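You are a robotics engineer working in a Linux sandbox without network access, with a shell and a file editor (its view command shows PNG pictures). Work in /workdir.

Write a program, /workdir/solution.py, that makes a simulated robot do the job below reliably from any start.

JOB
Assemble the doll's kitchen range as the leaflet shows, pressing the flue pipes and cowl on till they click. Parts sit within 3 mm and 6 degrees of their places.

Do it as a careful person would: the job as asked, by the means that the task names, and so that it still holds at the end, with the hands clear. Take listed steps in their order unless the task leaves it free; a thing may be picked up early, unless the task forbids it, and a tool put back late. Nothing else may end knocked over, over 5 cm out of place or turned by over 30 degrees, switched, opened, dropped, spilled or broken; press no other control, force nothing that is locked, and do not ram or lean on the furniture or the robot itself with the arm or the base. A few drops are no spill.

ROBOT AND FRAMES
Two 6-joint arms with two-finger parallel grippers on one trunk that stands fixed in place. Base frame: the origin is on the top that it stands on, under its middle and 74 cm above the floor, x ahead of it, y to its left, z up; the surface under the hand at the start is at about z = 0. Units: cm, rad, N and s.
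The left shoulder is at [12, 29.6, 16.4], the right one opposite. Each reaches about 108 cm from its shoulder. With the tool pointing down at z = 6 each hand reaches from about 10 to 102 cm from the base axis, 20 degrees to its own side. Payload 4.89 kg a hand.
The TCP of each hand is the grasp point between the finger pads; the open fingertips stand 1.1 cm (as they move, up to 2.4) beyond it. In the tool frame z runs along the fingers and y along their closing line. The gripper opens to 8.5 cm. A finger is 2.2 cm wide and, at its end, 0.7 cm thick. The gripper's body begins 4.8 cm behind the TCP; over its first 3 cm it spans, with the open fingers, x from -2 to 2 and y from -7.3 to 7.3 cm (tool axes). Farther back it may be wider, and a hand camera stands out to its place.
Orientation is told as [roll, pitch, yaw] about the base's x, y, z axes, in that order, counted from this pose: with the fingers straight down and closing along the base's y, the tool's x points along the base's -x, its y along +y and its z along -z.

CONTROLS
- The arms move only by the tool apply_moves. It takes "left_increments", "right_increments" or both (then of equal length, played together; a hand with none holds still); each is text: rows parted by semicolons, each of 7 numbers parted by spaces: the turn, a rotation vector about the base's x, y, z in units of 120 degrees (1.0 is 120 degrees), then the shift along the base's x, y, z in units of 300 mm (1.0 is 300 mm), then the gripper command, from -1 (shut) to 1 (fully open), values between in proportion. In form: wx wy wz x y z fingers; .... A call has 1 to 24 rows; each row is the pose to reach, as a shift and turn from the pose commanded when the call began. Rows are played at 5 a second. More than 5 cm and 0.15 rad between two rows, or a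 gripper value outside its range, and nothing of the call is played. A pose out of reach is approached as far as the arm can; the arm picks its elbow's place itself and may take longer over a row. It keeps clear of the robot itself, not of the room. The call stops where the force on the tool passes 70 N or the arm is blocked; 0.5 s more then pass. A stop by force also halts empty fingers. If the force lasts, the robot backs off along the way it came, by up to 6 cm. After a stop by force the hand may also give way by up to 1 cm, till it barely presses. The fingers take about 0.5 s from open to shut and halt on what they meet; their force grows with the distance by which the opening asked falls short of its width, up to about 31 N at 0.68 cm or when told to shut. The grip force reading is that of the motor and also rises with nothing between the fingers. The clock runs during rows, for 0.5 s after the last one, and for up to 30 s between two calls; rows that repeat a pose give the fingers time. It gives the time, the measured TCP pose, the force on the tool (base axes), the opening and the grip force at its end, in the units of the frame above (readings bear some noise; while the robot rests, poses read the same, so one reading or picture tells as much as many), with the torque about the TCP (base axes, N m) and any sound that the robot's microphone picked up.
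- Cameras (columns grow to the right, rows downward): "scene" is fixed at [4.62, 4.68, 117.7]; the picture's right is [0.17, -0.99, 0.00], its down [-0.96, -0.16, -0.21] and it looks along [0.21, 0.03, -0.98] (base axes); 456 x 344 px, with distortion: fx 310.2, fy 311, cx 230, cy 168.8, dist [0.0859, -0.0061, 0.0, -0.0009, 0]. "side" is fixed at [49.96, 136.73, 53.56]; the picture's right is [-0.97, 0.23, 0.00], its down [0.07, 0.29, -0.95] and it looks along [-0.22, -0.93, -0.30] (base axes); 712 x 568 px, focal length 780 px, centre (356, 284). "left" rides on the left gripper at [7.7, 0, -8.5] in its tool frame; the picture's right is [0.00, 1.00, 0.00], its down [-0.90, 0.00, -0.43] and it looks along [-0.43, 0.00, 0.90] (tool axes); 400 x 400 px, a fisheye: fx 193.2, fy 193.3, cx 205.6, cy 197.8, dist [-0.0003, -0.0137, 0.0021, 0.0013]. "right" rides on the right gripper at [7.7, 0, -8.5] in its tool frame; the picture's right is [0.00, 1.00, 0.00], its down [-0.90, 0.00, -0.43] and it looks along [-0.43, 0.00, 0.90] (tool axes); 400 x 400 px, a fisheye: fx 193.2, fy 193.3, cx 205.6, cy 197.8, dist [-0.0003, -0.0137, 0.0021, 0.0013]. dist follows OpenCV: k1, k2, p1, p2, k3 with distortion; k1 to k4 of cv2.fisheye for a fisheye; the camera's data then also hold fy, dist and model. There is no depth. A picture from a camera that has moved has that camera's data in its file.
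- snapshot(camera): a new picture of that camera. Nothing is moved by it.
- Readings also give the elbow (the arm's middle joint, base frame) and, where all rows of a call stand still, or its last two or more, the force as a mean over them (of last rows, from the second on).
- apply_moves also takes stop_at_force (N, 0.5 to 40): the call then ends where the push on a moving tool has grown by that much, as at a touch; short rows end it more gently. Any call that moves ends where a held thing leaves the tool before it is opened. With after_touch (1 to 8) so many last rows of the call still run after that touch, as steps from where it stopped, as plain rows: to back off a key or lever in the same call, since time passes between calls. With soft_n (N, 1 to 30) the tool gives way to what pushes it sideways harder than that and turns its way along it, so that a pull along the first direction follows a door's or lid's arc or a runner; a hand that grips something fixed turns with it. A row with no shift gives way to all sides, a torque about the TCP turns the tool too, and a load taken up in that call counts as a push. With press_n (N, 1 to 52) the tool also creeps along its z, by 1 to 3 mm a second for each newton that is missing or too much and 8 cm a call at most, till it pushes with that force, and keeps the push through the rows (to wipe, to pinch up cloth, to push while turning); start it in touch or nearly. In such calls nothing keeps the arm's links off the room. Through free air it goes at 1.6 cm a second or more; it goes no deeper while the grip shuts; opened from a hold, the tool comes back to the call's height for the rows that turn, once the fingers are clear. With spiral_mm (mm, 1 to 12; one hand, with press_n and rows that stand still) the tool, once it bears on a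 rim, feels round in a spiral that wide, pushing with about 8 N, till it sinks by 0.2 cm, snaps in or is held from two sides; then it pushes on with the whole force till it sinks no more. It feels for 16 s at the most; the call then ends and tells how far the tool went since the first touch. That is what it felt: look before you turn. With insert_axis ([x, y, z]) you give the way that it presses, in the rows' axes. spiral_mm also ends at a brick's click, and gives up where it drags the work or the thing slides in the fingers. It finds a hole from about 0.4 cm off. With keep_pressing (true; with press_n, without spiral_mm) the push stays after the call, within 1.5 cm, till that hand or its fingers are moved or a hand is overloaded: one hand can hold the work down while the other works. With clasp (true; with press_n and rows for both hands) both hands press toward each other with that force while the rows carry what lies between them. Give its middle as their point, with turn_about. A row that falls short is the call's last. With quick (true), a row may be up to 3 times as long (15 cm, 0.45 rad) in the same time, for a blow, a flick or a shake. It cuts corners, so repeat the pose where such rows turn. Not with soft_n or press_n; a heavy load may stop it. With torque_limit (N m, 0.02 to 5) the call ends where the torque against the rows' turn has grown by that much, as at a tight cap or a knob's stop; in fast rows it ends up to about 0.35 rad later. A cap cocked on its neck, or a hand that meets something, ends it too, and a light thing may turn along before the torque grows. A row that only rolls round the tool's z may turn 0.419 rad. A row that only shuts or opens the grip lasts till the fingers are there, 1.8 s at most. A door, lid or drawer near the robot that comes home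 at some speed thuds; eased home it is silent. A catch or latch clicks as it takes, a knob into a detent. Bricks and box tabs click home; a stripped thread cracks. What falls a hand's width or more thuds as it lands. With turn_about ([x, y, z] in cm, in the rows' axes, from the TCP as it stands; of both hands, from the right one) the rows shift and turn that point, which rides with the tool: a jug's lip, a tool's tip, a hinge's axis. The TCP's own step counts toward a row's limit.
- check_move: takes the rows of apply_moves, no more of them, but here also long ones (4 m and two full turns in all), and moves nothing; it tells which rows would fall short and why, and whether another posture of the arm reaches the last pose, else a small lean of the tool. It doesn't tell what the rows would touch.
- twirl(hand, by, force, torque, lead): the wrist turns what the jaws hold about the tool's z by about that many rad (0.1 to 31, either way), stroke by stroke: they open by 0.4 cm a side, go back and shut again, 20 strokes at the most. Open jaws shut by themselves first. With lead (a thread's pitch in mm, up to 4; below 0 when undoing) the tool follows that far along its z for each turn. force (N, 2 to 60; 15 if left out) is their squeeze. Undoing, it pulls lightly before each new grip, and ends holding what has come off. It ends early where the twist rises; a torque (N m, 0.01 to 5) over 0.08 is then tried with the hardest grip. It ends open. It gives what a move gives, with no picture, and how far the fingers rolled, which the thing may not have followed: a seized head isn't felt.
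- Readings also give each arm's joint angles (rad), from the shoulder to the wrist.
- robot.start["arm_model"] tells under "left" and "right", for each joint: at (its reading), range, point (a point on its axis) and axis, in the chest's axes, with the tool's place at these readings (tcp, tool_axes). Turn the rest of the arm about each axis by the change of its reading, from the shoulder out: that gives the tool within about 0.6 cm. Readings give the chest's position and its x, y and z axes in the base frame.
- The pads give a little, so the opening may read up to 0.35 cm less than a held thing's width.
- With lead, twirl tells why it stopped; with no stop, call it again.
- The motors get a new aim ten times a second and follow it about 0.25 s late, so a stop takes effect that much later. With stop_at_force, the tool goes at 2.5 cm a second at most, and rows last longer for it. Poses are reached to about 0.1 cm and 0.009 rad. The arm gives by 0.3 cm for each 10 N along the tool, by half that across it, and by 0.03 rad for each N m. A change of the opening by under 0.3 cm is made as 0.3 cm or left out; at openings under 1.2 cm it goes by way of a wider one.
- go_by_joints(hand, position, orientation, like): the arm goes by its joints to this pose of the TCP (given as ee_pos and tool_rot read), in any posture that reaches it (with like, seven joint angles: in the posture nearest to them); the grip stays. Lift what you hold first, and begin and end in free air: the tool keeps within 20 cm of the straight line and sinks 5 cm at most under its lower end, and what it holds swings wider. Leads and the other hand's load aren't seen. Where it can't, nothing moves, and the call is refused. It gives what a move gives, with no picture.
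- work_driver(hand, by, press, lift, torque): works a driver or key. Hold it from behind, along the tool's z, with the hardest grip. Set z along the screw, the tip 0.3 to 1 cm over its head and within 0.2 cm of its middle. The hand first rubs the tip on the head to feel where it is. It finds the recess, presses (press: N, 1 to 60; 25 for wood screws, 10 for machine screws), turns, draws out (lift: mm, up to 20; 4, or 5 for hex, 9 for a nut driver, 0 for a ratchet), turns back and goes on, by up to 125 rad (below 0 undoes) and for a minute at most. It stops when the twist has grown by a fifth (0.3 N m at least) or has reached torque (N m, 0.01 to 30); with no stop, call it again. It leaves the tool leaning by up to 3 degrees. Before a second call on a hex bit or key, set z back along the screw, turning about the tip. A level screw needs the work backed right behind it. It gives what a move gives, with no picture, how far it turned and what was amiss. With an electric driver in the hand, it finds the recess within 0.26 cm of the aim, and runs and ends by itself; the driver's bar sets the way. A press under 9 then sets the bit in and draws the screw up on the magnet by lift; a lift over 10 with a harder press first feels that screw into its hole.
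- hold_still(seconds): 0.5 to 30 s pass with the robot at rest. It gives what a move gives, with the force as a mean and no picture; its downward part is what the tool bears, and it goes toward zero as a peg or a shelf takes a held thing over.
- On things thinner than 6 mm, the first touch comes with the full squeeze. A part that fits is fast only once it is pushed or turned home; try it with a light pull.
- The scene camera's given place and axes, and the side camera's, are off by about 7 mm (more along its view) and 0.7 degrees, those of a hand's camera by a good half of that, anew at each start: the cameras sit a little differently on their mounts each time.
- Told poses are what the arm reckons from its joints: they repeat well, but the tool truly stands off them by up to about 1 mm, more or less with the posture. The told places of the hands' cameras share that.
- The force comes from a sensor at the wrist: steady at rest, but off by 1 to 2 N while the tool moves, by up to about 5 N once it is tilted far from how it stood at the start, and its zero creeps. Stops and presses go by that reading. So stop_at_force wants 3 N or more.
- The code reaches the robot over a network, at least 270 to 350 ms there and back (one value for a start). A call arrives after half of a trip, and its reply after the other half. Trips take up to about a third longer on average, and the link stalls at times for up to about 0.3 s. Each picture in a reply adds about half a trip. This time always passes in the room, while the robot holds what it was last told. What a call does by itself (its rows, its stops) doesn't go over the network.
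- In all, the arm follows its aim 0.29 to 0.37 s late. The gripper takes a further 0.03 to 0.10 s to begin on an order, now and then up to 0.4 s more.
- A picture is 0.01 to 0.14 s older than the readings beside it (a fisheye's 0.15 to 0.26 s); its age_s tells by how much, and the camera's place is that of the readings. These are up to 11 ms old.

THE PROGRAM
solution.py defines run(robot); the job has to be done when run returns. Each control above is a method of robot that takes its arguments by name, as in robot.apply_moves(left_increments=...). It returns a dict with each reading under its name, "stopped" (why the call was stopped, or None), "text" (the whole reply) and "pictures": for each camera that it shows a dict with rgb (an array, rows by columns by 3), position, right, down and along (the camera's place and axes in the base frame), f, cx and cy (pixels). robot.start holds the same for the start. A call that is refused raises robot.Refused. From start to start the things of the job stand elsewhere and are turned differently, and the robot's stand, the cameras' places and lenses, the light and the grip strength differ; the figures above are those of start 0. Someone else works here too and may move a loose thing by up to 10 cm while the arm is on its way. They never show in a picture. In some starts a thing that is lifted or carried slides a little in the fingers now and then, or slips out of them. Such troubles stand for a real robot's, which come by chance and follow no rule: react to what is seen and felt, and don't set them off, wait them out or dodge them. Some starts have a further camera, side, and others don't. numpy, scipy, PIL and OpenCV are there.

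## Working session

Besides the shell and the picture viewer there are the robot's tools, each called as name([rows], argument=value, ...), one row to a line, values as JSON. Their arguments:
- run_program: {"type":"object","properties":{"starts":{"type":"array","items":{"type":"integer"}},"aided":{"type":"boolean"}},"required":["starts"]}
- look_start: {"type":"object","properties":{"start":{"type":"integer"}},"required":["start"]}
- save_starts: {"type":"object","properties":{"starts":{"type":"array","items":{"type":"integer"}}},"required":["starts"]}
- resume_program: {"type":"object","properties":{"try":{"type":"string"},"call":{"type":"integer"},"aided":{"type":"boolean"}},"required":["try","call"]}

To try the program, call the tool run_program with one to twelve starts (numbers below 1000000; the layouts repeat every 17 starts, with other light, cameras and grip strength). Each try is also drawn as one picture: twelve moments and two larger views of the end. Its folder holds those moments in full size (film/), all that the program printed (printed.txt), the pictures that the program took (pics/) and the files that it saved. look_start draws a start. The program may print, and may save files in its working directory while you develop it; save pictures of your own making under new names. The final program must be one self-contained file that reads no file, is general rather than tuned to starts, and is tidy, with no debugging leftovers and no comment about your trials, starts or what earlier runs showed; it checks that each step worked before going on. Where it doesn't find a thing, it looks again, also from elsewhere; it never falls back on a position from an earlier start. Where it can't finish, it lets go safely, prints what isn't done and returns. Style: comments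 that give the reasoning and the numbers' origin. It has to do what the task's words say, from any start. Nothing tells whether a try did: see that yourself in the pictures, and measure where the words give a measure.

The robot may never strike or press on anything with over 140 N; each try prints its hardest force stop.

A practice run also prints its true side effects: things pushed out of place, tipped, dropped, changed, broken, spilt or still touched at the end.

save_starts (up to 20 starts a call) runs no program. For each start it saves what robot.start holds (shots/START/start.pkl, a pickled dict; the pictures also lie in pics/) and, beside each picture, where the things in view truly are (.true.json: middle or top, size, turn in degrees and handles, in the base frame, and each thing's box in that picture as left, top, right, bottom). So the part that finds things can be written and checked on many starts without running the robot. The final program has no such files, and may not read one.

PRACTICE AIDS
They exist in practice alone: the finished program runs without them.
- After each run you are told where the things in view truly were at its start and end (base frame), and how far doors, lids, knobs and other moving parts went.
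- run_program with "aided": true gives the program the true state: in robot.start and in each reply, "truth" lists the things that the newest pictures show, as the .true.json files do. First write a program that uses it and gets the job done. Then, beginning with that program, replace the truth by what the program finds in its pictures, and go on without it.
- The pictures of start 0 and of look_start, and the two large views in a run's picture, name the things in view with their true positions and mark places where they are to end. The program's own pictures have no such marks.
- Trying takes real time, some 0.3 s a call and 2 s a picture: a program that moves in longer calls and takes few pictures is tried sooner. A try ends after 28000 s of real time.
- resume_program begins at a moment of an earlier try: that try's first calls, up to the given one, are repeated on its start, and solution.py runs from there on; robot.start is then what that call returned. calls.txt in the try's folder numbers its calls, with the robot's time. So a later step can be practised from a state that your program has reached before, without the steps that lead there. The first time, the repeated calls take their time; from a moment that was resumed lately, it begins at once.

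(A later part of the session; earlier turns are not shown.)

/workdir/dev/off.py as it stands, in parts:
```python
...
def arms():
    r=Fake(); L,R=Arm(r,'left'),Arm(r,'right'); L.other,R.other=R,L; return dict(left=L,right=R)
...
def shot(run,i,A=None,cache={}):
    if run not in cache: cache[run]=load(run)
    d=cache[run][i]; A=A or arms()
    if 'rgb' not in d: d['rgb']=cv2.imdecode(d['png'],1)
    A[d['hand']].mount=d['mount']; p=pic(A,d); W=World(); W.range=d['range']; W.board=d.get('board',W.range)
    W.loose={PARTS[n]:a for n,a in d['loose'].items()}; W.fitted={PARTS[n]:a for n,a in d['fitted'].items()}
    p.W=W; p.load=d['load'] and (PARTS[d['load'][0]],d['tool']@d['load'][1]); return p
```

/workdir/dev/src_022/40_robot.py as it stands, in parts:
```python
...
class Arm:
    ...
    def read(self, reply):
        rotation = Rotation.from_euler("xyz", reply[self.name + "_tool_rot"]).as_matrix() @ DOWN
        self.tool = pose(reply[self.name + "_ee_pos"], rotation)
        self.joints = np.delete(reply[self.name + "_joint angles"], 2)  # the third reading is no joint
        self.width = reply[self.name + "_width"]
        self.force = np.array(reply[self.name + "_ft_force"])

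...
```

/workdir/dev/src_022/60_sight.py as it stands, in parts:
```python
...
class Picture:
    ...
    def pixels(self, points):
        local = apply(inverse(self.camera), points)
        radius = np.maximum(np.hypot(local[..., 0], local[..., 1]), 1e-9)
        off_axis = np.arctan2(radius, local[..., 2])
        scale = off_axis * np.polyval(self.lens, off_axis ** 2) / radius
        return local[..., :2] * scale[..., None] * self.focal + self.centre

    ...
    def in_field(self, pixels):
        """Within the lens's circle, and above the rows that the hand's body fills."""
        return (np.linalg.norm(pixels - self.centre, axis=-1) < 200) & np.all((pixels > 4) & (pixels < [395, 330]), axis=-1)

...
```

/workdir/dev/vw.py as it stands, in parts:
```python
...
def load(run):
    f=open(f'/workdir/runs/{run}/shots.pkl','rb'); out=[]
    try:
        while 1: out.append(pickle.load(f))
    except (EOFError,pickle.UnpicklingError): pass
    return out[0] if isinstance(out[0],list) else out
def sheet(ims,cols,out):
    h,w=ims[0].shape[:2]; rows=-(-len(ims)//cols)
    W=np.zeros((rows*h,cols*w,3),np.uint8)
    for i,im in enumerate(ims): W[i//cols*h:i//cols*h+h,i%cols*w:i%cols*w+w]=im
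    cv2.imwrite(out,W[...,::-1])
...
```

```bash
cd /workdir; sed -n 1,300p src/80_job.py
```

```text
# --------------------------------------------------------------------------
# Getting about and looking.
# --------------------------------------------------------------------------

# Views from 25 cm show about 20 cm of the table clearly; these cover it between the arms' feet and the leaflet.
CELLS = {"left": ((42, 40), (42, 20), (26, 20), (26, 40), (16, 54), (6, 24), (10, 2)),
         "right": ((42, 0), (42, -20), (42, -40), (26, -40), (26, -20), (6, -22), (26, 0))}
# Until they are found, the range, the leaflet and a door in a holder may be anywhere in these.
UNKNOWN = [(Shape([Box((14, 42), (-60, 75), (0, 10), "paper"),
                   Box((0, 20), (-60, 75), (0, 34), "paper", pose([49, 0, 0], about(Y, 36)))], step=20), np.eye(4))]
STANDING_DOOR = Shape([Box((11.1, 13.5), (21, 29), (0, 5.8), "cream")], step=1)
LIKELY = 0.33  # the merit of a part that is seen from near by; other things stay under it


def difference(part, a, b):
    """Distance and angle between two poses of a part, but for the turns that make no difference to it."""
    distance = np.linalg.norm(apply(a, part.shape.centre) - apply(b, part.shape.centre))
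    if part.order == ROUND:
        return distance, angle(a[:3, 2], b[:3, 2])
    return distance, min(gap(a @ spin, b)[1] for spin in part.turns)


class Scout:
    def __init__(self, robot):
        self.world, self.parts = World(), kit()
        self.arms = [Arm(robot, "left"), Arm(robot, "right")]  # the one that is out comes first
        self.arms[0].other, self.arms[1].other = self.arms[::-1]

    def obstacles(self):
        if self.world.range is None:
            return self.world.things() + UNKNOWN
        return self.world.things() + [(STANDING_DOOR, self.world.board)] * ("oven door" not in self.world.met)

    def rise(self, arm):
        """Out into the open. Where no way seems free, a place is misjudged, and up is the safest."""
        for end in itertools.chain(exits(arm, arm.aim, self.obstacles()), [shifted(arm.aim, HOVER * Z)]):
            if end is arm.aim:
                return
            if arm.can_play([end]):
                arm.line(end, 0.8)
                return
        raise Trouble(f"the {arm.name} arm can't get clear")

    def way_to(self, arm, target):
        """Rises, and gives the rows from there to a pose, or None."""
        self.rise(arm)
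        return next(filter(arm.can_play, ways_to(arm, target, self.obstacles())), None)

    def travel(self, arm, target):
        rows = self.way_to(arm, target)
        if rows is None:
            raise Trouble(f"no free way was found for the {arm.name} arm")
        arm.play(rows)

    def park(self, arm):
        if gap(arm.aim, arm.parked)[0] > 1:
            self.travel(arm, arm.parked)

    def use(self, arm):
        """One arm works at a time, and the other waits out of its way."""
        self.park(arm.other)
        self.arms = [arm, arm.other]

    def spread_jaws(self, arm, opening):
        """Opens or shuts the empty jaws, higher up if they would meet something here."""
        if abs(opening - arm.opening) < 0.1:
            return
        self.rise(arm)
        for up in range(0, 9, 2):
            at = shifted(arm.aim, up * Z)
            if all(is_clear(self.obstacles(), hand_shape(round(w, 1)), at, 0.6) for w in np.linspace(arm.width, opening, 5)):
                break
        if up:
            arm.line(at)
        arm.set_jaws(opening)

    def look(self, arms, point, distance, toward=Z):
        """A picture of a point by the first arm that can take one, as a list."""
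        for arm in arms:
            for tool in itertools.islice(viewpoints(arm, np.array(point, float), distance, unit(toward), self.obstacles()), 3):
                self.use(arm)
                self.spread_jaws(arm, WIDE)  # so they hide the least
                rows = self.way_to(arm, tool)
                if rows:
                    arm.play(rows)
                    return [Picture(arm)]
        return []

    def scan(self, arm):
        return [picture for x, y in CELLS[arm.name] for picture in self.look([arm], (x, y, 1), 25)]

    def calibrate(self, arm):
        """The cameras sit up to 1 cm off their told places. Five views of the range show by how much."""
        world = self.world
        pictures = [picture for toward in ((0, 0, 1), (-0.7, 0.2, 1), (0, 0.8, 1), (0.7, -0.2, 1), (0, -0.8, 1))
                    for picture in self.look([arm], apply(world.range, 7 * Z), 16, toward)]
        at, found = fit(RANGE, world.range, leeway((1, 1, 0.05), (0.1, 0.1, 2)), pictures, [], (12, 10, 8, 6, 5, 4, 3, 2, 2), arm)
        note("calibrated", arm.name, found, len(pictures), at[:3, 3])
        if found < 0.45:
            raise Trouble("the range's edges were not made out")
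        world.place_range(at)
        world.board = world.range

    def get_bearings(self):
        world = self.world = World()
        left, right = sorted(self.arms, key=lambda arm: arm.name)
        pictures = self.scan(left)
        at = find_range(pictures)
        if at is None:
            pictures += self.scan(right)
            at = find_range(pictures)
        if at is None:
            raise Trouble("the range was not found")
        world.board = world.range = at
        self.calibrate(left)
        self.calibrate(right)
        identify(self.parts, pictures + self.scan(right), world)

    def see_range(self, pictures, guess, others, roughly=False):
        """The range's pose in these pictures, and the share of its outline that is found."""
        things = [(part.shape, guess @ at) for part, at in self.world.fitted.items()] + others
        if roughly:
            return fit(RANGE, guess, leeway((1, 1, 0.05), (0.1, 0.1, 3)), pictures, things, (14, 10, 8, 6, 4, 3, 2, 2))
        return fit(RANGE, guess, leeway((0.12, 0.12, 0.05), (0.1, 0.1, 0.4)), pictures, things)

    def refit_range(self, pictures, others):
        """The range's pose anew: it may have been moved, and the arm's error changes with its posture."""
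        world, before = self.world, self.world.range
        at, found = self.see_range(pictures, before, others)
        for guess in (before, find_range(pictures)) if pictures and found < 0.55 else ():
            if guess is not None:
                wide = self.see_range(pictures, guess, others, roughly=True)
                at, found = wide if wide[1] > found + 0.1 else (at, found)
        note("range", found, twist(world.range, at, RANGE.centre))
        if found < 0.35:
            return before
        world.place_range(at)
        if gap(at, before)[0] > 1.5:
            raise Trouble("the range has been moved")
        return at

    def make_out(self, part, pictures):
        """The merit and pose of a part, if it is about where it is thought to be."""
        world, guess, things = self.world, self.world.loose[part], self.world.things(part.shape)
        if world.holder_of(part, guess):
            return in_holder(part, guess, pictures, world, -0.2)
        if world.is_propped(part, guess) or apply(guess, part.shape.skin)[:, 2].min() > 3:  # it is at or on the range
            at, found = fit(part.plain.shape, guess, leeway((0.2, 0.15, 0.04), (3, 1, 4)), pictures, things, (5, 4, 3, 2, 2))
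            if found > 0.48:
                return found, spun(part, at, pictures, things)
        score, at = recognise(part, apply(guess, part.shape.centre), pictures, world)
        if score < LIKELY and not is_clear([(RANGE, world.range)], part.shape, guess, 0.7):
            at, score = fit(part.plain.shape, guess, leeway(0.15, 3), pictures, things)
            score -= EDGES_ALONE
        return (score, None) if at is None else (score, spun(part, at, pictures, things))

    def inspect(self, part):
        """Looks at a part from near by until two results agree. Tells whether it is there."""
        world, pictures = self.world, []
        for bearing in (20, 140, 260, 80):
            before = world.loose[part]
            toward = about(Z, bearing) @ about(Y, 25) @ Z
            if world.is_propped(part, before):
                toward = world.way_out(part, before) + 0.6 * toward - 0.4 * Z
            pictures += self.look(self.arms, apply(before, part.shape.centre), 17, toward)
            score, at = self.make_out(part, pictures)
            note("inspect", part.name, score, at is not None and difference(part, at, before))
            if score < LIKELY:
                return False
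            world.loose[part] = at
            distance, degrees = difference(part, at, before)
            if distance < 0.5 and degrees < (4 if part.wires else 10) and len(pictures) > 2 * bool(part.wires):
                break
        return True

    def find(self, part):
        """Makes sure where a part lies: where it was, else about there, else anywhere on the table."""
        world = self.world
        if part in world.loose:
            if self.inspect(part):
                return
            point = apply(world.loose.pop(part), part.shape.centre)
            identify([part], self.look(self.arms, point, 24) + self.look(self.arms, point, 24, (0.5, 0.3, 1)), world)
            note("search near", part.name, part in world.loose)
            if part in world.loose and self.inspect(part):
                return
        world.loose.pop(part, None)
        pictures = [picture for arm in list(self.arms) for picture in self.scan(arm)]
        world.loose = {p: at for p, at in world.loose.items() if world.holder_of(p, at)}
        identify([p for p in self.parts if p not in world.fitted and p not in world.loose], pictures, world)
        note("search all", [p.name for p in self.parts if p not in world.fitted and p not in world.loose])
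        if part not in world.loose or not self.inspect(part):
            raise Stuck(f"the {part.name} was not found")


# --------------------------------------------------------------------------
# The job.
# --------------------------------------------------------------------------

class Job(Scout):
    def __init__(self, robot):
        super().__init__(robot)
        self.short = set()  # the parts that were let go before they were home
        self.done = []

    # ---- Measuring what is held, and where it goes

    def host_of(self, part):
        return next((p for p in self.world.fitted if p.name == part.host), None)

    def seat_of(self, part):
        """A part's place in the range, centred on its host as that really sits."""
        host = self.host_of(part)
        return np.array(part.seat) if host is None else apply(self.world.fitted[host], np.subtract(part.seat, host.seat))

    def locate(self, host, picture, part):
        """The range's frame as the thing that takes a held part gives it: a fitted part or the
        range itself. Seen in one picture with the held part, the arm's own error drops out."""
        world, arm = self.world, picture.arm
        load = [(part.plain.shape, arm.tool @ arm.load[1])]
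        frame = self.refit_range([picture], load)
        if host is None:
            return frame
        shape, seated = host.plain.shape, world.fitted[host]
        guess = frame @ (pose(seated[:3, 3]) if host.plain.order == ROUND else seated)
        at, found = fit(shape, guess, leeway((0.08, 0.08, 0.02), (0.1, 0.1, 0.4)), [picture], world.things(host.shape) + load)
        note("host", found, twist(guess, at, shape.centre))
        return (at if found > 0.4 else guess) @ inverse(pose(host.seat))

    def measure_load(self, move):
        """Takes a picture of the held part, and measures how it sits between the pads."""
        arm, part = move.arm, move.grasp.part
        move.check_grip()
        picture = Picture(arm)
        at, found = move.fit_held(picture, self.world.fixed())
        note("load", found, twist(arm.tool @ move.held, at, part.shape.centre))
        arm.load = part, inverse(arm.tool) @ at
        return picture

    # ---- Handling parts

    def take(self, move):
        arm, grasp, world = move.arm, move.grasp, self.world
        part, pinch, start = grasp.part, grasp.pinch, move.start
        back = way_back(start @ grasp.tool, world.way_out(part, start))
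        hover = shifted(start @ grasp.tool, HOVER * back)
        self.use(arm)
        self.spread_jaws(arm, WIDE if is_clear(self.obstacles(), hand_shape(8.5), hover, 1.0) else pinch.width + pinch.room)
        self.travel(arm, hover)
        picture, shape, things = Picture(arm), part.figure(start), world.things(part.shape)
        at, found = fit(shape, start, leeway((0.15, 0.15, 0.04), (0.7, 0.7, 3)), [picture], things)
        score = merit(part, at, found, [picture], world)
        note("hover", found, score, twist(start, at, shape.centre))
        if found < 0.3 or score < 0.2 and found < 0.5:
            if picture.shows(apply(start, shape.centre), things):
                raise Trouble(f"the {part.name} is no longer there")
            at = start
        world.loose[part], tool = at, at @ grasp.tool
        arm.opening = pinch.width + pinch.room
        arm.line(shifted(tool, 3.4 * back))
        arm.home_in(shifted(tool, 2.8 * back), -0.6 * back)
        touched = arm.feel(-back, 2.8, 5)
        note("down", touched, twist(tool, arm.tool, np.zeros(3)), arm.force)
        if (arm.tool[:3, 3] - tool[:3, 3]) @ back > 0.25:
            raise Trouble(f"the fingers met something on their way to the {part.name}")
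        if touched:
            arm.line(shifted(arm.aim, 0.08 * back))
        arm.set_jaws(0)
        note("shut", arm.width, pinch.width, arm.force)
        if not -0.4 < arm.width - pinch.width < 0.35 or arm.width < 0.12:
            raise Trouble(f"the {part.name} was not gripped")
        # Shutting has centred the part and turned its faces to the pads.
        slip = twist(np.eye(4), inverse(arm.tool) @ tool, np.zeros(3)) * (1, 0, 1, 0, 1, 0)
        move.held = twisted(np.eye(4), slip, np.zeros(3)) @ inverse(grasp.tool)
        move.start = world.loose.pop(part)
        arm.load = part, move.held
        if world.is_propped(part, at):
            arm.line(shifted(arm.aim, 1.2 * world.way_out(part, at)), 0.4)
        self.rise(arm)
        move.check_grip()

    def let_go(self, move, out=Z):
        arm = move.arm
        arm.set_jaws(move.grasp.opening)
        arm.load = None
        end = shifted(arm.aim, HOVER * way_back(arm.aim, out))
        if arm.can_play([end]):
            arm.play(straight(arm.aim, between(arm.aim, end, 0.4), 0.3) + straight(between(arm.aim, end, 0.4), end, 1.0) + [end])

    def set_down(self, move, back=False):
        """Lowers the held part onto the end of its move, or back onto its start, and leaves it there."""
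        arm, part, world = move.arm, move.grasp.part, self.world
        place = move.start if back else world.range @ move.end
        out, lead = world.way_out(part, place), HOVER - 0.6 if back else 1.5
        self.travel(arm, shifted(place @ inverse(arm.load[1]), HOVER * out))
        if not back:
            picture = self.measure_load(move)
            if out[2] < 1:  # a propped door is let go just short of the wall, and tips against it
                frame = self.locate(None, picture, part)
                place = shifted(frame @ move.end, 0.12 * np.sign(out[1]) * frame[:3, 1])
```

```bash
cd /workdir; sed -n 300,600p src/80_job.py; cat dev/log.py dev/off.py dev/ed.py dev/show.py dev/f.sh
```

```text
                place = shifted(frame @ move.end, 0.12 * np.sign(out[1]) * frame[:3, 1])
        for offset in probes(0.06 * X, 0.06 * Y, 9 if world.holder_of(part, place) else 1):
            goal = shifted(place, offset) @ inverse(arm.load[1])
            arm.home_in(shifted(goal, lead * out), -0.6 * out)
            touched = arm.feel(-out, lead + 0.15, 3, (0, 1.5))
            note("set down", touched, twist(goal, arm.tool, np.zeros(3)), arm.force)
            if (arm.tool[:3, 3] - goal[:3, 3]) @ out < SLOT_DEPTH / 2:
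                break
        world.loose[part] = place
        self.let_go(move, out)

    def ease_in(self, move):
        """Brings the held part to its seat along a straight way. Where it meets a rim, it is
        drawn back and tried a little to the side. Tells how far it stays from the way's end."""
        arm, part, world = move.arm, move.grasp.part, self.world
        out, travel = world.range[:3, :3] @ part.out, part.travel - move.grasp.pinch.short
        if part.out[2]:
            offsets, beyond = probes(part.play * X, part.play * Y, 13 if part.is_door else 9), 0.25
        else:  # the pan is carried just above the floor, and has more play that way
            offsets, beyond = probes(0.13 * Z, 0.08 * Y, 9) + 0.08 * Z, 0
        self.travel(arm, shifted(world.range @ move.end @ inverse(arm.load[1]), (travel + part.lead) * out + 0.25 * Z))
        highest = 0
        for offset in offsets:
            frame = self.locate(self.host_of(part), self.measure_load(move), part)
            goal = frame @ shifted(move.end, offset) @ inverse(arm.load[1])

            def left():
                return (arm.tool[:3, 3] - goal[:3, 3]) @ out

            arm.home_in(shifted(goal, (travel + 0.25) * out), -0.35 * out)
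            entry = twist(shifted(goal, (travel + 0.25) * out), arm.tool, np.zeros(3))
            touched = arm.feel(-out, travel + 0.25 + beyond, 3.5, (0.7, 0.75))
            note("probe", offset, touched, left(), entry, twist(goal, arm.tool, np.zeros(3)), arm.force, arm.width)
            if part.clicks and 0.55 < left() < PIN:  # on the pin's chamfer, which wants a firmer push
                before = left()
                arm.line(shifted(arm.aim, -0.25 * out), 0.1)
                if left() < before - 0.1:
                    touched = arm.feel(-out, 0.8, 3.5, (0.8, 0))
                note("leant", touched, left(), arm.force)
            # A pipe stops at its catch. A door or the pan is guided after 1.2 cm, and can be pushed from there.
            # A part that has slid in the fingers lands early, but deeper than it did on a rim.
            landed = left() < np.clip(highest - 0.25, 0.22, 0.35) or part.push and travel - left() > 1.2
            if touched and left() < 0.55 if part.clicks else landed:
                return left()
            highest = max(highest, left())
            arm.line(shifted(arm.aim, (travel + part.lead - left()) * out), 0.6)
        raise Trouble(f"the {part.name} did not go in")

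    def insert(self, move):
        arm, part = move.arm, move.grasp.part
        clicks, left = arm.clicks, self.ease_in(move) + move.grasp.pinch.short
        if part.clicks and arm.clicks == clicks:
            self.press(arm, Z, 32)
        self.world.fitted[part] = pose(self.seat_of(part))
        falls = part.tipped[1] > 0.5  # so the coal does, which has more play than the task allows
        if arm.clicks == clicks if part.clicks else part.push and left > 0.15 or falls:
            self.short.add(part)
        self.let_go(move)

    def press(self, arm, out, force):
        """Pushes till it clicks or up to a force, by 6 N a step: the arm gives 0.3 cm for each 10 N."""
        start, rest, clicks = arm.tool, arm.force, arm.clicks
        for _ in range(8):
            arm.line(shifted(arm.aim, -0.2 * out), 0.1)
            gone = (start[:3, 3] - arm.tool[:3, 3]) @ out
            note("press", gone, arm.force - rest, arm.clicks - clicks, arm.width)
            if arm.clicks > clicks or (arm.force - rest) @ out > force or arm.load and gone > 0.6:
                break
        arm.line(arm.tool)

    def reach_with_tips(self, part, tips, lead, rolls):
        """Brings the shut fingertips to a stretch before a point of the range. Gives the arm and its pose at the point."""
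        world = self.world
        for arm, roll in itertools.product(self.arms, rolls):
            tool = world.range @ pose(tips + finger_tip(0) * Z, about(Z, roll) @ DOWN)
            start = shifted(tool, world.range[:3, :3] @ lead)
            if all(can_stand(arm, end, 0, self.obstacles()) for end in (tool, start)) and is_clear(self.obstacles(), hand_shape(0.0), start, 0.3):
                self.use(arm)
                self.spread_jaws(arm, 0)
                seated = world.fitted[part]
                world.fitted[part] = shifted(seated, lead - 0.5 * unit(lead))  # it may stand out as far as this
                try:
                    self.travel(arm, shifted(start, 0.2 * Z))
                finally:
                    world.fitted[part] = seated
                arm.home_in(start, -0.2 * Z)
                return arm, tool
        raise Trouble(f"the {part.name} can't be reached")

    def push_home(self, part):
        """Pushes a part the rest of its way with the shut fingertips. Tells whether it got there."""
        out, lead = self.world.range[:3, :3] @ part.out, 1.2 if part.clicks else part.travel - 0.6
        rolls = (0, 180, 90, 270, 45, 135, 225, 315)[:8 if part.clicks else 2]
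        arm, tool = self.reach_with_tips(part, self.seat_of(part) + part.push, lead * np.array(part.out), rolls)
        clicks, touched = arm.clicks, arm.feel(-out, lead + 0.4, 4, (0, 1.0))
        if touched and (part.clicks or (arm.tool[:3, 3] - tool[:3, 3]) @ out > 0.25):
            self.press(arm, out, 32 if part.clicks else 12)
        left = (arm.tool[:3, 3] - tool[:3, 3]) @ out
        note("push", touched, left, arm.force)
        arm.line(shifted(arm.aim, 1.0 * out))
        return arm.clicks > clicks or touched and abs(left) < 0.25

    def rub(self, part):
        """Moves a part round in its seat with the shut fingertips on its top, in a spiral that dies away.
        It drops off a rim that it stands on, and the sides that it meets leave it in their middle."""
        arm, tool = self.reach_with_tips(part, self.seat_of(part) + part.top * Z, 1.2 * Z, (90, 270) if part.seat[1] > 0 else (0, 180))
        if not arm.feel(-Z, 1.6, 3, (0, 1.6)):
            return False
        middle = shifted(tool, (arm.tool[2, 3] - tool[2, 3] - 0.13) * Z)  # the arm gives, and presses with 4 N
        widest = part.play + 0.3
        radii = np.concatenate([np.linspace(0, widest, 4), np.linspace(widest, 0.12, 32), (0, 0)])
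        arm.play([shifted(middle, radius * about(Z, 45 * i) @ X) for i, radius in enumerate(radii)])
        arm.line(shifted(arm.aim, 0.5 * Z), 0.25)
        touched = arm.feel(-Z, 1.0, 3, (1, 0))
        left = arm.tool[2, 3] - tool[2, 3]
        note("rub", touched, middle[2, 3] + 0.13 - tool[2, 3], left)
        arm.line(shifted(arm.aim, 1.0 * Z))
        return touched and abs(left) < 0.25

    def shove(self, part):
        """Pushes a part that can't be taken out of its corner, with the fingertips just above the ground."""
        world = self.world
        arm, tool, shift = next(shoves(part, world, self.arms), (None,) * 3)
        if arm is None:
            raise Stuck(f"the {part.name} can't be taken")
        self.use(arm)
        self.spread_jaws(arm, 0)
        self.travel(arm, shifted(tool, HOVER * Z))
        arm.line(shifted(tool, 1.2 * Z))
        if arm.feel(-Z, 1.6, 3, (0, 1.0)):
            arm.line(shifted(arm.aim, 0.12 * Z))
        begun = arm.tool[:3, 3]
        touched = arm.feel(unit(shift), np.linalg.norm(shift), 8, (0, 0))
        note("shove", part.name, begun[2] - tool[2, 3], touched, arm.tool[:3, 3] - begun, arm.force)
        at = world.loose[part]
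        world.loose[part] = world.laid(part.shape, at[:3, :3], apply(at, part.shape.centre) + arm.tool[:3, 3] - begun - 0.5 * unit(shift))
        arm.line(shifted(arm.aim, 1.0 * Z - 0.5 * unit(shift)), 0.5)

    # ---- Checking and mending

    def check(self, part):
        """Looks at a part that was let go in the range. Tells whether it sits in its place, or None if it isn't about there."""
        world, shape = self.world, part.plain.shape
        towards = ((-0.8, 0.4, 1), (-0.25, -0.4, 1), (-1, -0.2, 0.8), (0.3, 0.4, 1))[:4 if part.wires else 2]
        point = apply(world.range, np.add(part.seat, part.shape.centre))
        pictures = [p for toward in towards for p in self.look(self.arms, point, 15, world.range[:3, :3] @ toward)]
        frame = self.refit_range(pictures, [])
        seat, things = frame @ pose(self.seat_of(part)), world.things(part.shape)
        at, found = fit(shape, seat, leeway((0.12, 0.12, 0.04), (0.2, 0.2, 2)), pictures, things)
        guesses = [seat, shifted(seat, 0.35 * Z)]
        if part.host and not part.clicks:  # a foot may stand on the rim of its hole with one side
            guesses += [shifted(turned(seat, about(cross(side, Z), 15), seat[:3, 3]), 0.25 * (Z + side)) for side in (X, -X, Y, -Y)]
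        if part.push:  # it may stand anywhere on its way in
            guesses += [shifted(seat, frame[:3, :3] @ part.out * out) for out in np.arange(0.7, part.travel, 0.7)]
        free, better = max((fit(shape, guess, leeway(0.3, 6), pictures, things, (6, 4, 3, 2, 2)) for guess in guesses),
                           key=lambda result: result[1])
        at = spun(part, free if better > found + 0.1 else at, pictures, things)
        note("check", part.name, found, better, twist(seat, at, shape.centre))
        if max(found, better) < 0.42:
            return None
        world.fitted[part] = inverse(frame) @ at
        # The task allows 3 mm and 6 degrees, and the pictures are good to 0.5 mm and 1.5 degrees.
        return bool(np.all(np.less(difference(part, at, seat), (0.25, 3.8))))

    def settle_in(self, part, in_doubt):
        """Sees to it that a part that was let go in the range sits in its place. If it
        doesn't, and pushing or rubbing doesn't help, it counts as loose again."""
        remedy = self.push_home if part.push else self.rub if part.top else None
        seen = self.check(part) if in_doubt or part not in self.short else False
        if part not in self.short and (seen or part.clicks):
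            return True
        for last in (False, True) if remedy else ():
            if seen is None and in_doubt:  # the fingers would go blindly at whatever is there
                break
            felt, seen = remedy(part), self.check(part)
            if felt and seen or last and (felt or seen and not part.clicks):
                self.short.discard(part)
                return True
            in_doubt = not felt
        self.short.discard(part)
        self.world.loose[part] = self.world.range @ self.world.fitted.pop(part)
        return False

    def clear_hand(self, move):
        """After a step that went wrong: a part that is still held goes back to where it was."""
        arm, world = self.arms[0], self.world
        self.park(arm.other)
        if arm.load:
            part, at = arm.load[0], arm.tool @ arm.load[1]
            middle = apply(at, part.shape.centre)
            off = apply(inverse(world.range), middle) - part.seat - part.shape.centre
            if arm.width > 0.12 and gap(at, move.start)[0] > 0.5:
                self.set_down(move, back=True)
            elif arm.width > 0.12:
                world.loose[part] = at
            elif np.linalg.norm((off - np.clip(off @ part.out, 0, part.travel) * np.array(part.out))[:2]) < 0.7:
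                world.fitted[part] = pose(self.seat_of(part))  # it may have dropped onto its way in
                self.short |= {part} if part.push or part.top else set()
            else:
                world.loose[part] = world.laid(part.shape, at[:3, :3], middle * (1, 1, 0) + 2 * Z)
            arm.load = None
        if arm.opening == 0 and arm.width > 0.12:
            arm.set_jaws(max(1.3, arm.width + GAPE))

    def fit_part(self, part):
        """Moves a part, and looks what has come of it, until it sits in its place. Tells whether all went smoothly."""
        world, shunned, move, in_doubt = self.world, [], None, False
        troubles = [Trouble(f"the {part.name} did not stay in its place")]
        for _ in range(16):
            try:
                self.clear_hand(move)
                if part in world.fitted and self.settle_in(part, in_doubt):
                    return len(troubles) == 1
                self.find(part)
                move = plan_move(part, world, self.arms, shunned)
                if move is None:
                    self.shove(part)
                    continue
                note("move", part.name, move.arm.name, move.final, move.grasp.pinch.point, move.grasp.cost,
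                     angle((move.start @ move.grasp.tool)[:3, 2], -Z), angle((move.end @ move.grasp.tool)[:3, 2], -Z))
                shunned += [move.grasp, move.arm]
                self.take(move)
                if move.final:
                    self.insert(move)
                    in_doubt = False
                else:
                    self.set_down(move)
            except Trouble as trouble:
                troubles.append(trouble)
                in_doubt = True
                note("trouble", str(trouble))
                if sum(isinstance(each, Stuck) for each in troubles) == 3:
                    break
        self.clear_hand(move)
        raise troubles[-1]

    def assemble(self):
        for part in self.parts:
            if not self.fit_part(part):  # a fall or a knock may have shifted what stands free on the hob
                hosts = [each.host for each in self.world.fitted]
                for each in list(self.world.fitted):
                    if each.host and not each.clicks and each.name not in hosts and each is not part:
                        self.done.remove(each)
                        self.fit_part(each)
                        self.done.append(each)
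            self.done.append(part)

    def withdraw(self):
        """Leaves the hands clear. A part that is still held is lowered onto whatever is under it."""
        for arm in self.arms:
            if arm.load:
                arm.feel(-Z, arm.tool[2, 3], 3)
                arm.set_jaws(max(1.3, arm.width + GAPE))
                arm.load = None
            self.park(arm)


def probes(first, second, count):
    """Offsets to the side, the nearest first, so close that one of them finds an opening with these two plays."""
    grid = 1.3 * np.array(list(itertools.product(range(-3, 4), repeat=2))) @ (first, second)
    return grid[np.argsort(np.linalg.norm(grid * (1, 1.1, 1), axis=1), kind="stable")[:count]]


def run(robot):
    job = Job(robot)
    try:
        try:
            job.get_bearings()
        except Trouble:
            job.get_bearings()  # something may have been moved between the pictures
        job.assemble()
        print("The range is assembled.")
    except Trouble as trouble:
        print(f"Stopped, since {trouble}. Not done:", ", ".join(part.name for part in job.parts if part not in job.done))
    try:
        job.withdraw()
    except Trouble as trouble:
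        print(f"The hands may not be clear, since {trouble}.")

# ---- development only
import pickle,time,re,traceback
_S=dict(job=None,shots=[],truth={},t=0)
def _f(v):
    if isinstance(v,(bool,np.bool_,str)) or v is None: return str(v)
    if isinstance(v,np.ndarray) and v.shape==(6,): return '[%.2f %.2f %.2f|%.1f %.1f %.1f]'%(*v[:3],*np.degrees(v[3:]))
    if isinstance(v,(tuple,list,np.ndarray)): return '('+' '.join(_f(x) for x in v)+')'
    return '%.2f'%v if isinstance(v,(float,np.floating)) else str(v)
def note(*a): print('%4d p%d c%d'%(_S['t'],len(_S['shots'])-1,_S.get('calls',0)),' '.join(_f(v) for v in a),flush=True,file=_L)
_L=open('log.txt','w'); _T=open('trace.txt','w')
def trace(m): print(_S['t'],_f(m),file=_T,flush=True)
class _Robot:
    def __init__(s,r): s.r=r; s.start=r.start; s.Refused=r.Refused
    def apply_moves(s,**k):
        r=s.r.apply_moves(**k); _S['t']=r['time']; _S['calls']=_S.get('calls',0)+1
        l=[l for l in r['text'].split('\n') if re.search('sound|click|heard|thud',l)]
        if l: note('SOUND',l)
        if 'out of reach' in r['text']: note('SHORT',[l for l in r['text'].split('\n') if 'out of reach' in l])
        if r['stopped'] and 'force on the tool changed' not in r['stopped']: note('STOP',r['stopped'])
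        return r
    def check_move(s,**k):
        r=s.r.check_move(**k); _S['calls']=_S.get('calls',0)+1
        if 'fall short' in r['text']: note('CANNOT',r['text'][:200].replace('\n',' '))
        return r
    def snapshot(s,camera):
        r=s.r.snapshot(camera=camera); _S['last']=r; _S['calls']=_S.get('calls',0)+1
        for t in r.get('truth') or []: _S['truth'][t['name']]=t
        return r
_P=open('shots.pkl','wb')
_init=Picture.__init__
def _picture(self,arm):
    _init(self,arm); j=_S['job']; w=j.world; d=dict(_S['last']['pictures'][arm.name]); d['png']=cv2.imencode('.png',d.pop('rgb'))[1]
    d.update(tag=traceback.extract_stack()[-2].name+'<'+'<'.join(f.name for f in traceback.extract_stack()[-3:-6:-1]),hand=arm.name,tool=arm.tool,width=arm.width,truth=dict(_S['truth']),mount=arm.mount,range=w.range,board=w.board,other=(arm.other.tool,arm.other.width,arm.other.load and (arm.other.load[0].name,arm.other.load[1])),
             loose={p.name:a for p,a in w.loose.items()},fitted={p.name:a for p,a in w.fitted.items()},load=arm.load and (arm.load[0].name,arm.load[1]))
    _S['shots'].append(d); pickle.dump(d,_P); _P.flush()
    N={'grate':'fire grate','coal':'glowing coal heap','fire door':'fire door panel','oven door':'oven door panel','hob':'hob plate','cover':'hotplate cover','pot':'stew pot','lid':'stew pot lid','kettle':'tiny kettle','long pipe':'long flue pipe','brass pipe':'brass flue pipe','cowl':'flue cowl'}
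    now={t['name']:t for t in _S['last'].get('truth') or []}
    if arm.load and N.get(arm.load[0].name,arm.load[0].name) in now:
        p=arm.load[0]; t=now[N.get(p.name,p.name)]; at=arm.tool@arm.load[1]
        note('   TRUTH held',np.array(t['centre'])-apply(at,p.shape.centre),'tool',(np.array(t['centre'])-apply(at,p.shape.centre))@arm.tool[:3,:3],'tilt',t['tilt'],int(round(angle(at[:3,2],Z))))
    if 'check' in d['tag'] and w.fitted and 'check' in _S['shots'][-2]['tag']:
        p=list(w.fitted)[-1]; t=now.get(N.get(p.name,p.name))
        if t: note('   TRUTH seat',np.array(t['centre'])-apply(w.range,np.add(p.seat,p.shape.centre)),'yaw',t['yaw'],'tilt',t['tilt'])
Picture.__init__=_picture
_jinit=Job.__init__
def _job(self,robot): _jinit(self,robot); _S['job']=self
Job.__init__=_job
_run=run
def _quick(robot,names):
    job=Job(robot); job.get_bearings(); note('found',[p.name for p in job.parts if p not in job.world.loose])
    for p in job.parts:
        if names and p.name not in names or p.host and p.host not in [q.name for q in job.world.fitted]: continue
        t=_S['t']
        try: job.fit_part(p); note('DONE',p.name,_S['t']-t)
        except Exception as e:
            note('FAILED',p.name,repr(e) if isinstance(e,Trouble) else traceback.format_exc()); print('FAILED',p.name,repr(e)[:100])
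            if job.arms[0].load: break
    job.withdraw()
def run(robot):
    import os
    n=int(os.getcwd().split('start')[1].split('_')[0]) if 'start' in os.getcwd() else -1
    try: _quick(_Robot(robot),SUBSETS[n]) if n in SUBSETS else _run(_Robot(robot))
    except Exception: print(traceback.format_exc()[-600:]); note(traceback.format_exc())
    finally: note('end; cpu',time.process_time())
# offline helpers: rebuild Picture objects from saved shots
import pickle,glob,time,sys,os
DEBUG=False
def trace(*a): pass
def note(*a):
    if DEBUG: print(*a)
for f in sorted(glob.glob('/workdir/src/*.py')): exec(compile(open(f).read(),f,'exec'))
from vw import load,sheet
from lay import SH
np.set_printoptions(suppress=True,linewidth=220,precision=3)
RUNS=[d[14:] for d in sorted(glob.glob('/workdir/runs/00[89]_*'))]
NAME={'fire grate':'grate','glowing coal heap':'coal','loaf tin':'loaf tin','ash pan':'ash pan','fire door panel':'fire door','oven door panel':'oven door','hob plate':'hob','hotplate cover':'cover','stew pot':'pot','stew pot lid':'lid','tiny kettle':'kettle','long flue pipe':'long pipe','brass flue pipe':'brass pipe','flue cowl':'cowl'}
class Fake:
    def __init__(s): s.start=pickle.load(open('/workdir/shots/0/start.pkl','rb'))
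    def snapshot(s,camera): return dict(pictures={camera:s.d})
def arms():
    r=Fake(); L,R=Arm(r,'left'),Arm(r,'right'); L.other,R.other=R,L; return dict(left=L,right=R)
def pic(A,d):
    a=A[d['hand']]; a.robot.d=d; a.tool=d['tool']; a.width=d['width']; a.other.tool=a.other.parked; p=Picture(a); p.d=d; return p
def pics(run,A,tags):
    return [pic(A,d) for d in load(run) if d['tag'].split(':')[0] in tags]
def draw(p,shape,at,things=(),size=300,gam=.7,pad=10,box=None):
    P,st,strong=p.outline(shape,at,list(things)); uv=p.pixels(P); al=p.pixels(apply(at,shape.skin))
    lo,hi=(al.min(0)-pad,al.max(0)+pad) if box is None else np.array(box,float); c=(lo+hi)/2; z=size/(hi-lo).max()
    M=np.array([[z,0,size/2-z*c[0]],[0,z,size/2-z*c[1]]])
    im=cv2.warpAffine((255*(p.d['rgb']/255.)**gam).astype(np.uint8),M,(size,size),flags=cv2.INTER_CUBIC)
    for q,s in zip(uv@M[:,:2].T+M[:,2],strong): cv2.circle(im,(int(q[0]*4),int(q[1]*4)),3,(255,0,0) if s else (255,255,0),-1,cv2.LINE_AA,2)
    return im
K=kit(); PARTS={p.name:p for p in K}; TRUE={v:k for k,v in NAME.items()}
def shot(run,i,A=None,cache={}):
    if run not in cache: cache[run]=load(run)
    d=cache[run][i]; A=A or arms()
    if 'rgb' not in d: d['rgb']=cv2.imdecode(d['png'],1)
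    A[d['hand']].mount=d['mount']; p=pic(A,d); W=World(); W.range=d['range']; W.board=d.get('board',W.range)
    W.loose={PARTS[n]:a for n,a in d['loose'].items()}; W.fitted={PARTS[n]:a for n,a in d['fitted'].items()}
    p.W=W; p.load=d['load'] and (PARTS[d['load'][0]],d['tool']@d['load'][1]); return p
def sub(f,a,b,n=1):
    s=open(f).read(); assert s.count(a)>=1,(f,a); assert n==0 or s.count(a)==n,(f,a,s.count(a)); open(f,'w').write(s.replace(a,b))
def span(f,a,b,new):
    s=open(f).read(); i=s.index(a); j=s.index(b,i) if b else len(s); open(f,'w').write(s[:i]+new+s[j:])
MO,R,S,W,G,F,P,J=['src/%s.py'%n for n in '30_models 40_robot 50_space 55_world 60_sight 65_find 70_plan 80_job'.split()]
# show.py run:index[:part] ... -> /tmp/a.png, crops with the believed pose drawn
exec(open('dev/off.py').read())
ims=[]; size=int(os.environ.get('S',300)); cols=int(os.environ.get('C',4))
for a in sys.argv[1:]:
    r,i,*n=a.split(':'); r=[d[14:] for d in glob.glob('/workdir/runs/%03d_start%s'%tuple([int(r.split('/')[0]),r.split('/')[1]]))][0]
    for j in i.split(','):
        p=shot(r,int(j)); W=p.W
        if n and n[0]=='all': ims.append(cv2.resize((255*(p.d['rgb']/255.)**.7).astype(np.uint8),(size,size),interpolation=cv2.INTER_CUBIC)); continue
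        part=PARTS[n[0]] if n else p.load[0]
        at=p.load[1] if p.load and p.load[0] is part else W.loose[part] if part in W.loose else W.range@W.fitted.get(part,pose(part.seat))
        im=draw(p,part.shape,at,W.things(part.shape),size=size,pad=int(os.environ.get('P',20))); cv2.putText(im,j,(3,14),0,.5,(0,255,0),1); ims.append(im)
        t=p.d['truth'].get(TRUE[part.name]); print(r,j,p.d['tag'],t and (t['centre'],t['yaw'],t['tilt']))
sheet(ims,cols,'/tmp/a.png')
#!/bin/bash
# f.sh run/start from to
X=${X:-'TRUTH held|c[0-9]+ (range|host|down|calibrated) '}
awk -v a=${2:-0} -v b=${3:-99999} '$1>=a && $1<=b' runs/$(printf %03d ${1%/*})_start${1#*/}/log.txt | grep -Ev "$X" | sed -E 's/(probe \([^)]*\) \w+ [-0-9.]+) .*\] /\1 /; s/; the commanded pose is now the measured one//' | grep -v " STOP " | cut -c1-${W:-125}; echo
```

```bash
cd /workdir; cat shots/0/pics/000_scene.true.json 2>/dev/null | head -c 100; ls shots/0 shots/0/pics; ./py - <<'E' 2>&1 | head -60
import json,glob
for i in range(17):
    fs=glob.glob(f'/workdir/shots/{i}/**/*scene*.true.json',recursive=True)
    d=json.load(open(fs[0]))
    L=d if isinstance(d,list) else d.get('things',d)
    for t in L:
        if 'leaflet' in t['name'] or 'board' in t['name']: print(i,{k:v for k,v in t.items() if k not in('box',)})
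E
```

```text
{"time_s": 0.0, "things": [{"name": "fire grate", "centre": [18.4, 20.5, 1.6], "size": [4.2, 4.2, 1.shots/0:
pics
start.pkl

shots/0/pics:
000_left.json
000_left.png
000_left.true.json
000_right.json
000_right.png
000_right.true.json
000_scene.json
000_scene.png
000_scene.true.json
000_side.json
000_side.png
000_side.true.json
0 {'name': 'range leaflet', 'centre': [61.4, 2.4, 13.3], 'size': [42.0, 19.3, 26.5], 'yaw': -90.0, 'tilt': 0, 'foot_top_z': [0.0, 26.5]}
0 {'name': 'beige project board', 'centre': [33.5, 7.0, 1.1], 'size': [78.0, 32.0, 2.1], 'yaw': -90.0, 'tilt': 0, 'foot_top_z': [0.0, 2.1]}
1 {'name': 'range leaflet', 'centre': [61.5, 6.0, 13.3], 'size': [42.0, 19.3, 26.5], 'yaw': -90.0, 'tilt': 0, 'foot_top_z': [0.0, 26.5]}
1 {'name': 'beige project board', 'centre': [33.5, 2.0, 1.1], 'size': [78.0, 32.0, 2.1], 'yaw': -90.0, 'tilt': 0, 'foot_top_z': [0.0, 2.1]}
2 {'name': 'range leaflet', 'centre': [60.5, 9.8, 13.3], 'size': [42.0, 19.3, 26.5], 'yaw': -92.0, 'tilt': 0, 'foot_top_z': [0.0, 26.5]}
2 {'name': 'beige project board', 'centre': [33.5, 7.0, 1.1], 'size': [78.0, 32.0, 2.1], 'yaw': -90.0, 'tilt': 0, 'foot_top_z': [0.0, 2.1]}
3 {'name': 'range leaflet', 'centre': [61.0, 8.4, 13.3], 'size': [42.0, 19.3, 26.5], 'yaw': -92.0, 'tilt': 0, 'foot_top_z': [0.0, 26.5]}
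4 {'name': 'range leaflet', 'centre': [60.7, 6.9, 13.3], 'size': [42.0, 19.3, 26.5], 'yaw': -91.0, 'tilt': 0, 'foot_top_z': [0.0, 26.5]}
4 {'name': 'beige project board', 'centre': [33.5, 7.0, 1.1], 'size': [78.0, 32.0, 2.1], 'yaw': -90.0, 'tilt': 0, 'foot_top_z': [0.0, 2.1]}
5 {'name': 'range leaflet', 'centre': [60.2, 1.8, 13.3], 'size': [42.0, 19.3, 26.5], 'yaw': -89.0, 'tilt': 0, 'foot_top_z': [0.0, 26.5]}
5 {'name': 'beige project board', 'centre': [33.5, -3.0, 1.1], 'size': [78.0, 32.0, 2.1], 'yaw': -90.0, 'tilt': 0, 'foot_top_z': [0.0, 2.1]}
6 {'name': 'range leaflet', 'centre': [60.4, 5.9, 13.3], 'size': [42.0, 19.3, 26.5], 'yaw': -90.0, 'tilt': 0, 'foot_top_z': [0.0, 26.5]}
6 {'name': 'beige project board', 'centre': [33.5, 7.0, 1.1], 'size': [78.0, 32.0, 2.1], 'yaw': -90.0, 'tilt': 0, 'foot_top_z': [0.0, 2.1]}
7 {'name': 'range leaflet', 'centre': [60.2, -3.0, 13.3], 'size': [42.0, 19.3, 26.5], 'yaw': -90.0, 'tilt': 0, 'foot_top_z': [0.0, 26.5]}
7 {'name': 'beige project board', 'centre': [33.5, -3.0, 1.1], 'size': [78.0, 32.0, 2.1], 'yaw': -90.0, 'tilt': 0, 'foot_top_z': [0.0, 2.1]}
8 {'name': 'range leaflet', 'centre': [60.4, -16.8, 13.3], 'size': [42.0, 19.3, 26.5], 'yaw': -92.0, 'tilt': 0, 'foot_top_z': [0.0, 26.5]}
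8 {'name': 'beige project board', 'centre': [33.5, -13.0, 1.1], 'size': [78.0, 32.0, 2.1], 'yaw': -90.0, 'tilt': 0, 'foot_top_z': [0.0, 2.1]}
9 {'name': 'range leaflet', 'centre': [60.4, -4.3, 13.3], 'size': [42.0, 19.3, 26.5], 'yaw': -91.0, 'tilt': 0, 'foot_top_z': [0.0, 26.5]}
10 {'name': 'range leaflet', 'centre': [60.9, 4.9, 13.3], 'size': [42.0, 19.3, 26.5], 'yaw': -90.0, 'tilt': 0, 'foot_top_z': [0.0, 26.5]}
10 {'name': 'beige project board', 'centre': [33.5, 7.0, 1.1], 'size': [78.0, 32.0, 2.1], 'yaw': -90.0, 'tilt': 0, 'foot_top_z': [0.0, 2.1]}
11 {'name': 'range leaflet', 'centre': [61.1, -3.2, 13.3], 'size': [42.0, 19.3, 26.5], 'yaw': -92.0, 'tilt': 0, 'foot_top_z': [0.0, 26.5]}
11 {'name': 'beige project board', 'centre': [33.5, 7.0, 1.1], 'size': [78.0, 32.0, 2.1], 'yaw': -90.0, 'tilt': 0, 'foot_top_z': [0.0, 2.1]}
12 {'name': 'range leaflet', 'centre': [61.4, -4.3, 13.3], 'size': [42.0, 19.3, 26.5], 'yaw': -90.0, 'tilt': 0, 'foot_top_z': [0.0, 26.5]}
12 {'name': 'beige project board', 'centre': [33.5, -3.0, 1.1], 'size': [78.0, 32.0, 2.1], 'yaw': -90.0, 'tilt': 0, 'foot_top_z': [0.0, 2.1]}
13 {'name': 'range leaflet', 'centre': [60.6, 0.9, 13.3], 'size': [42.0, 19.3, 26.5], 'yaw': -88.0, 'tilt': 0, 'foot_top_z': [0.0, 26.5]}
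13 {'name': 'beige project board', 'centre': [33.5, 2.0, 1.1], 'size': [78.0, 32.0, 2.1], 'yaw': -90.0, 'tilt': 0, 'foot_top_z': [0.0, 2.1]}
14 {'name': 'range leaflet', 'centre': [59.8, 7.0, 13.3], 'size': [42.0, 19.3, 26.5], 'yaw': -90.0, 'tilt': 0, 'foot_top_z': [0.0, 26.5]}
14 {'name': 'beige project board', 'centre': [33.5, 7.0, 1.1], 'size': [78.0, 32.0, 2.1], 'yaw': -90.0, 'tilt': 0, 'foot_top_z': [0.0, 2.1]}
15 {'name': 'range leaflet', 'centre': [59.9, 2.4, 13.3], 'size': [42.0, 19.3, 26.5], 'yaw': -90.0, 'tilt': 0, 'foot_top_z': [0.0, 26.5]}
15 {'name': 'beige project board', 'centre': [33.5, -3.0, 1.1], 'size': [78.0, 32.0, 2.1], 'yaw': -90.0, 'tilt': 0, 'foot_top_z': [0.0, 2.1]}
16 {'name': 'range leaflet', 'centre': [60.7, 4.9, 13.3], 'size': [42.0, 19.3, 26.5], 'yaw': -88.0, 'tilt': 0, 'foot_top_z': [0.0, 26.5]}
16 {'name': 'beige project board', 'centre': [33.5, 7.0, 1.1], 'size': [78.0, 32.0, 2.1], 'yaw': -90.0, 'tilt': 0, 'foot_top_z': [0.0, 2.1]}
```

View /workdir/start0/pics/000_side.png

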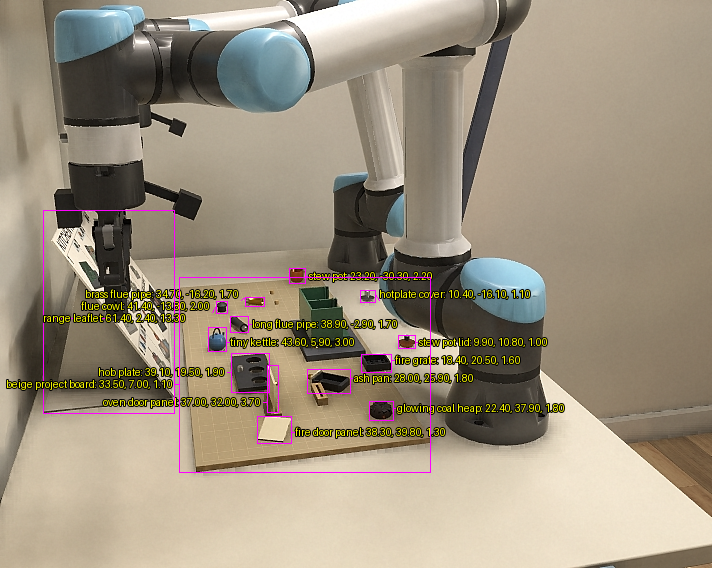

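```bash
cd /workdir; cat > /tmp/t7b.py <<'E'
exec(open('dev/off.py').read())
ims=[]
for run,pt in (('022_start110',(50.4,-2.3,2.0)),('022_start111',(50.7,10.6,1.7)),('022_start114',(15.4,9.7,1.2))):
    D=load(run); A=arms(); c=[]
    for i in range(len(D)-1,max(0,len(D)-45),-1):
        p=shot(run,i,A,{run:D}); uv=p.pixels(np.array(pt)); d=np.linalg.norm(p.eye-pt)
        if p.in_field(uv) and d<40: c.append((d,i,p,uv))
    c.sort(key=lambda t:t[0]); print(run,len(D),[(round(t[0]),t[1],t[2].d['tag'][:20]) for t in c[:9]])
    for d,i,p,uv in (c[0],c[len(c)//3],c[len(c)//2],c[-2]):
        r=193*7/d; z=300/(2*r); M=np.array([[z,0,150-z*uv[0]],[0,z,150-z*uv[1]]])
        im=cv2.warpAffine((255*(p.d['rgb']/255.)**.8).astype(np.uint8),M,(300,300),flags=cv2.INTER_CUBIC); cv2.putText(im,'%d d%d'%(i,d),(3,14),0,.5,(0,255,0),1); ims.append(im)
sheet(ims,4,'/tmp/a.png')
E
./py /tmp/t7b.py
```

```text
022_start110 90 [(23, 47, 'look<find<fit_part<a'), (25, 46, 'look<find<fit_part<a'), (25, 83, 'look<scan<find<fit_p'), (25, 55, 'look<scan<find<fit_p'), (25, 62, 'look<scan<find<fit_p'), (31, 84, 'look<scan<find<fit_p'), (31, 56, 'look<scan<find<fit_p'), (31, 63, 'look<scan<find<fit_p'), (34, 70, 'look<scan<find<fit_p')]
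022_start111 118 [(24, 75, 'look<find<fit_part<a'), (26, 74, 'look<find<fit_part<a'), (27, 112, 'look<scan<find<fit_p'), (27, 84, 'look<scan<find<fit_p'), (27, 91, 'look<scan<find<fit_p'), (28, 104, 'look<scan<find<fit_p'), (28, 97, 'look<scan<find<fit_p'), (28, 76, 'look<scan<find<fit_p'), (36, 92, 'look<scan<find<fit_p')]
022_start114 79 [(26, 78, 'look<scan<find<fit_p'), (27, 50, 'look<scan<find<fit_p'), (27, 57, 'look<scan<find<fit_p'), (28, 35, 'look<find<fit_part<a'), (29, 74, 'look<scan<find<fit_p'), (29, 53, 'look<scan<find<fit_p'), (29, 46, 'look<scan<find<fit_p'), (30, 49, 'look<scan<find<fit_p'), (30, 56, 'look<scan<find<fit_p')]
```

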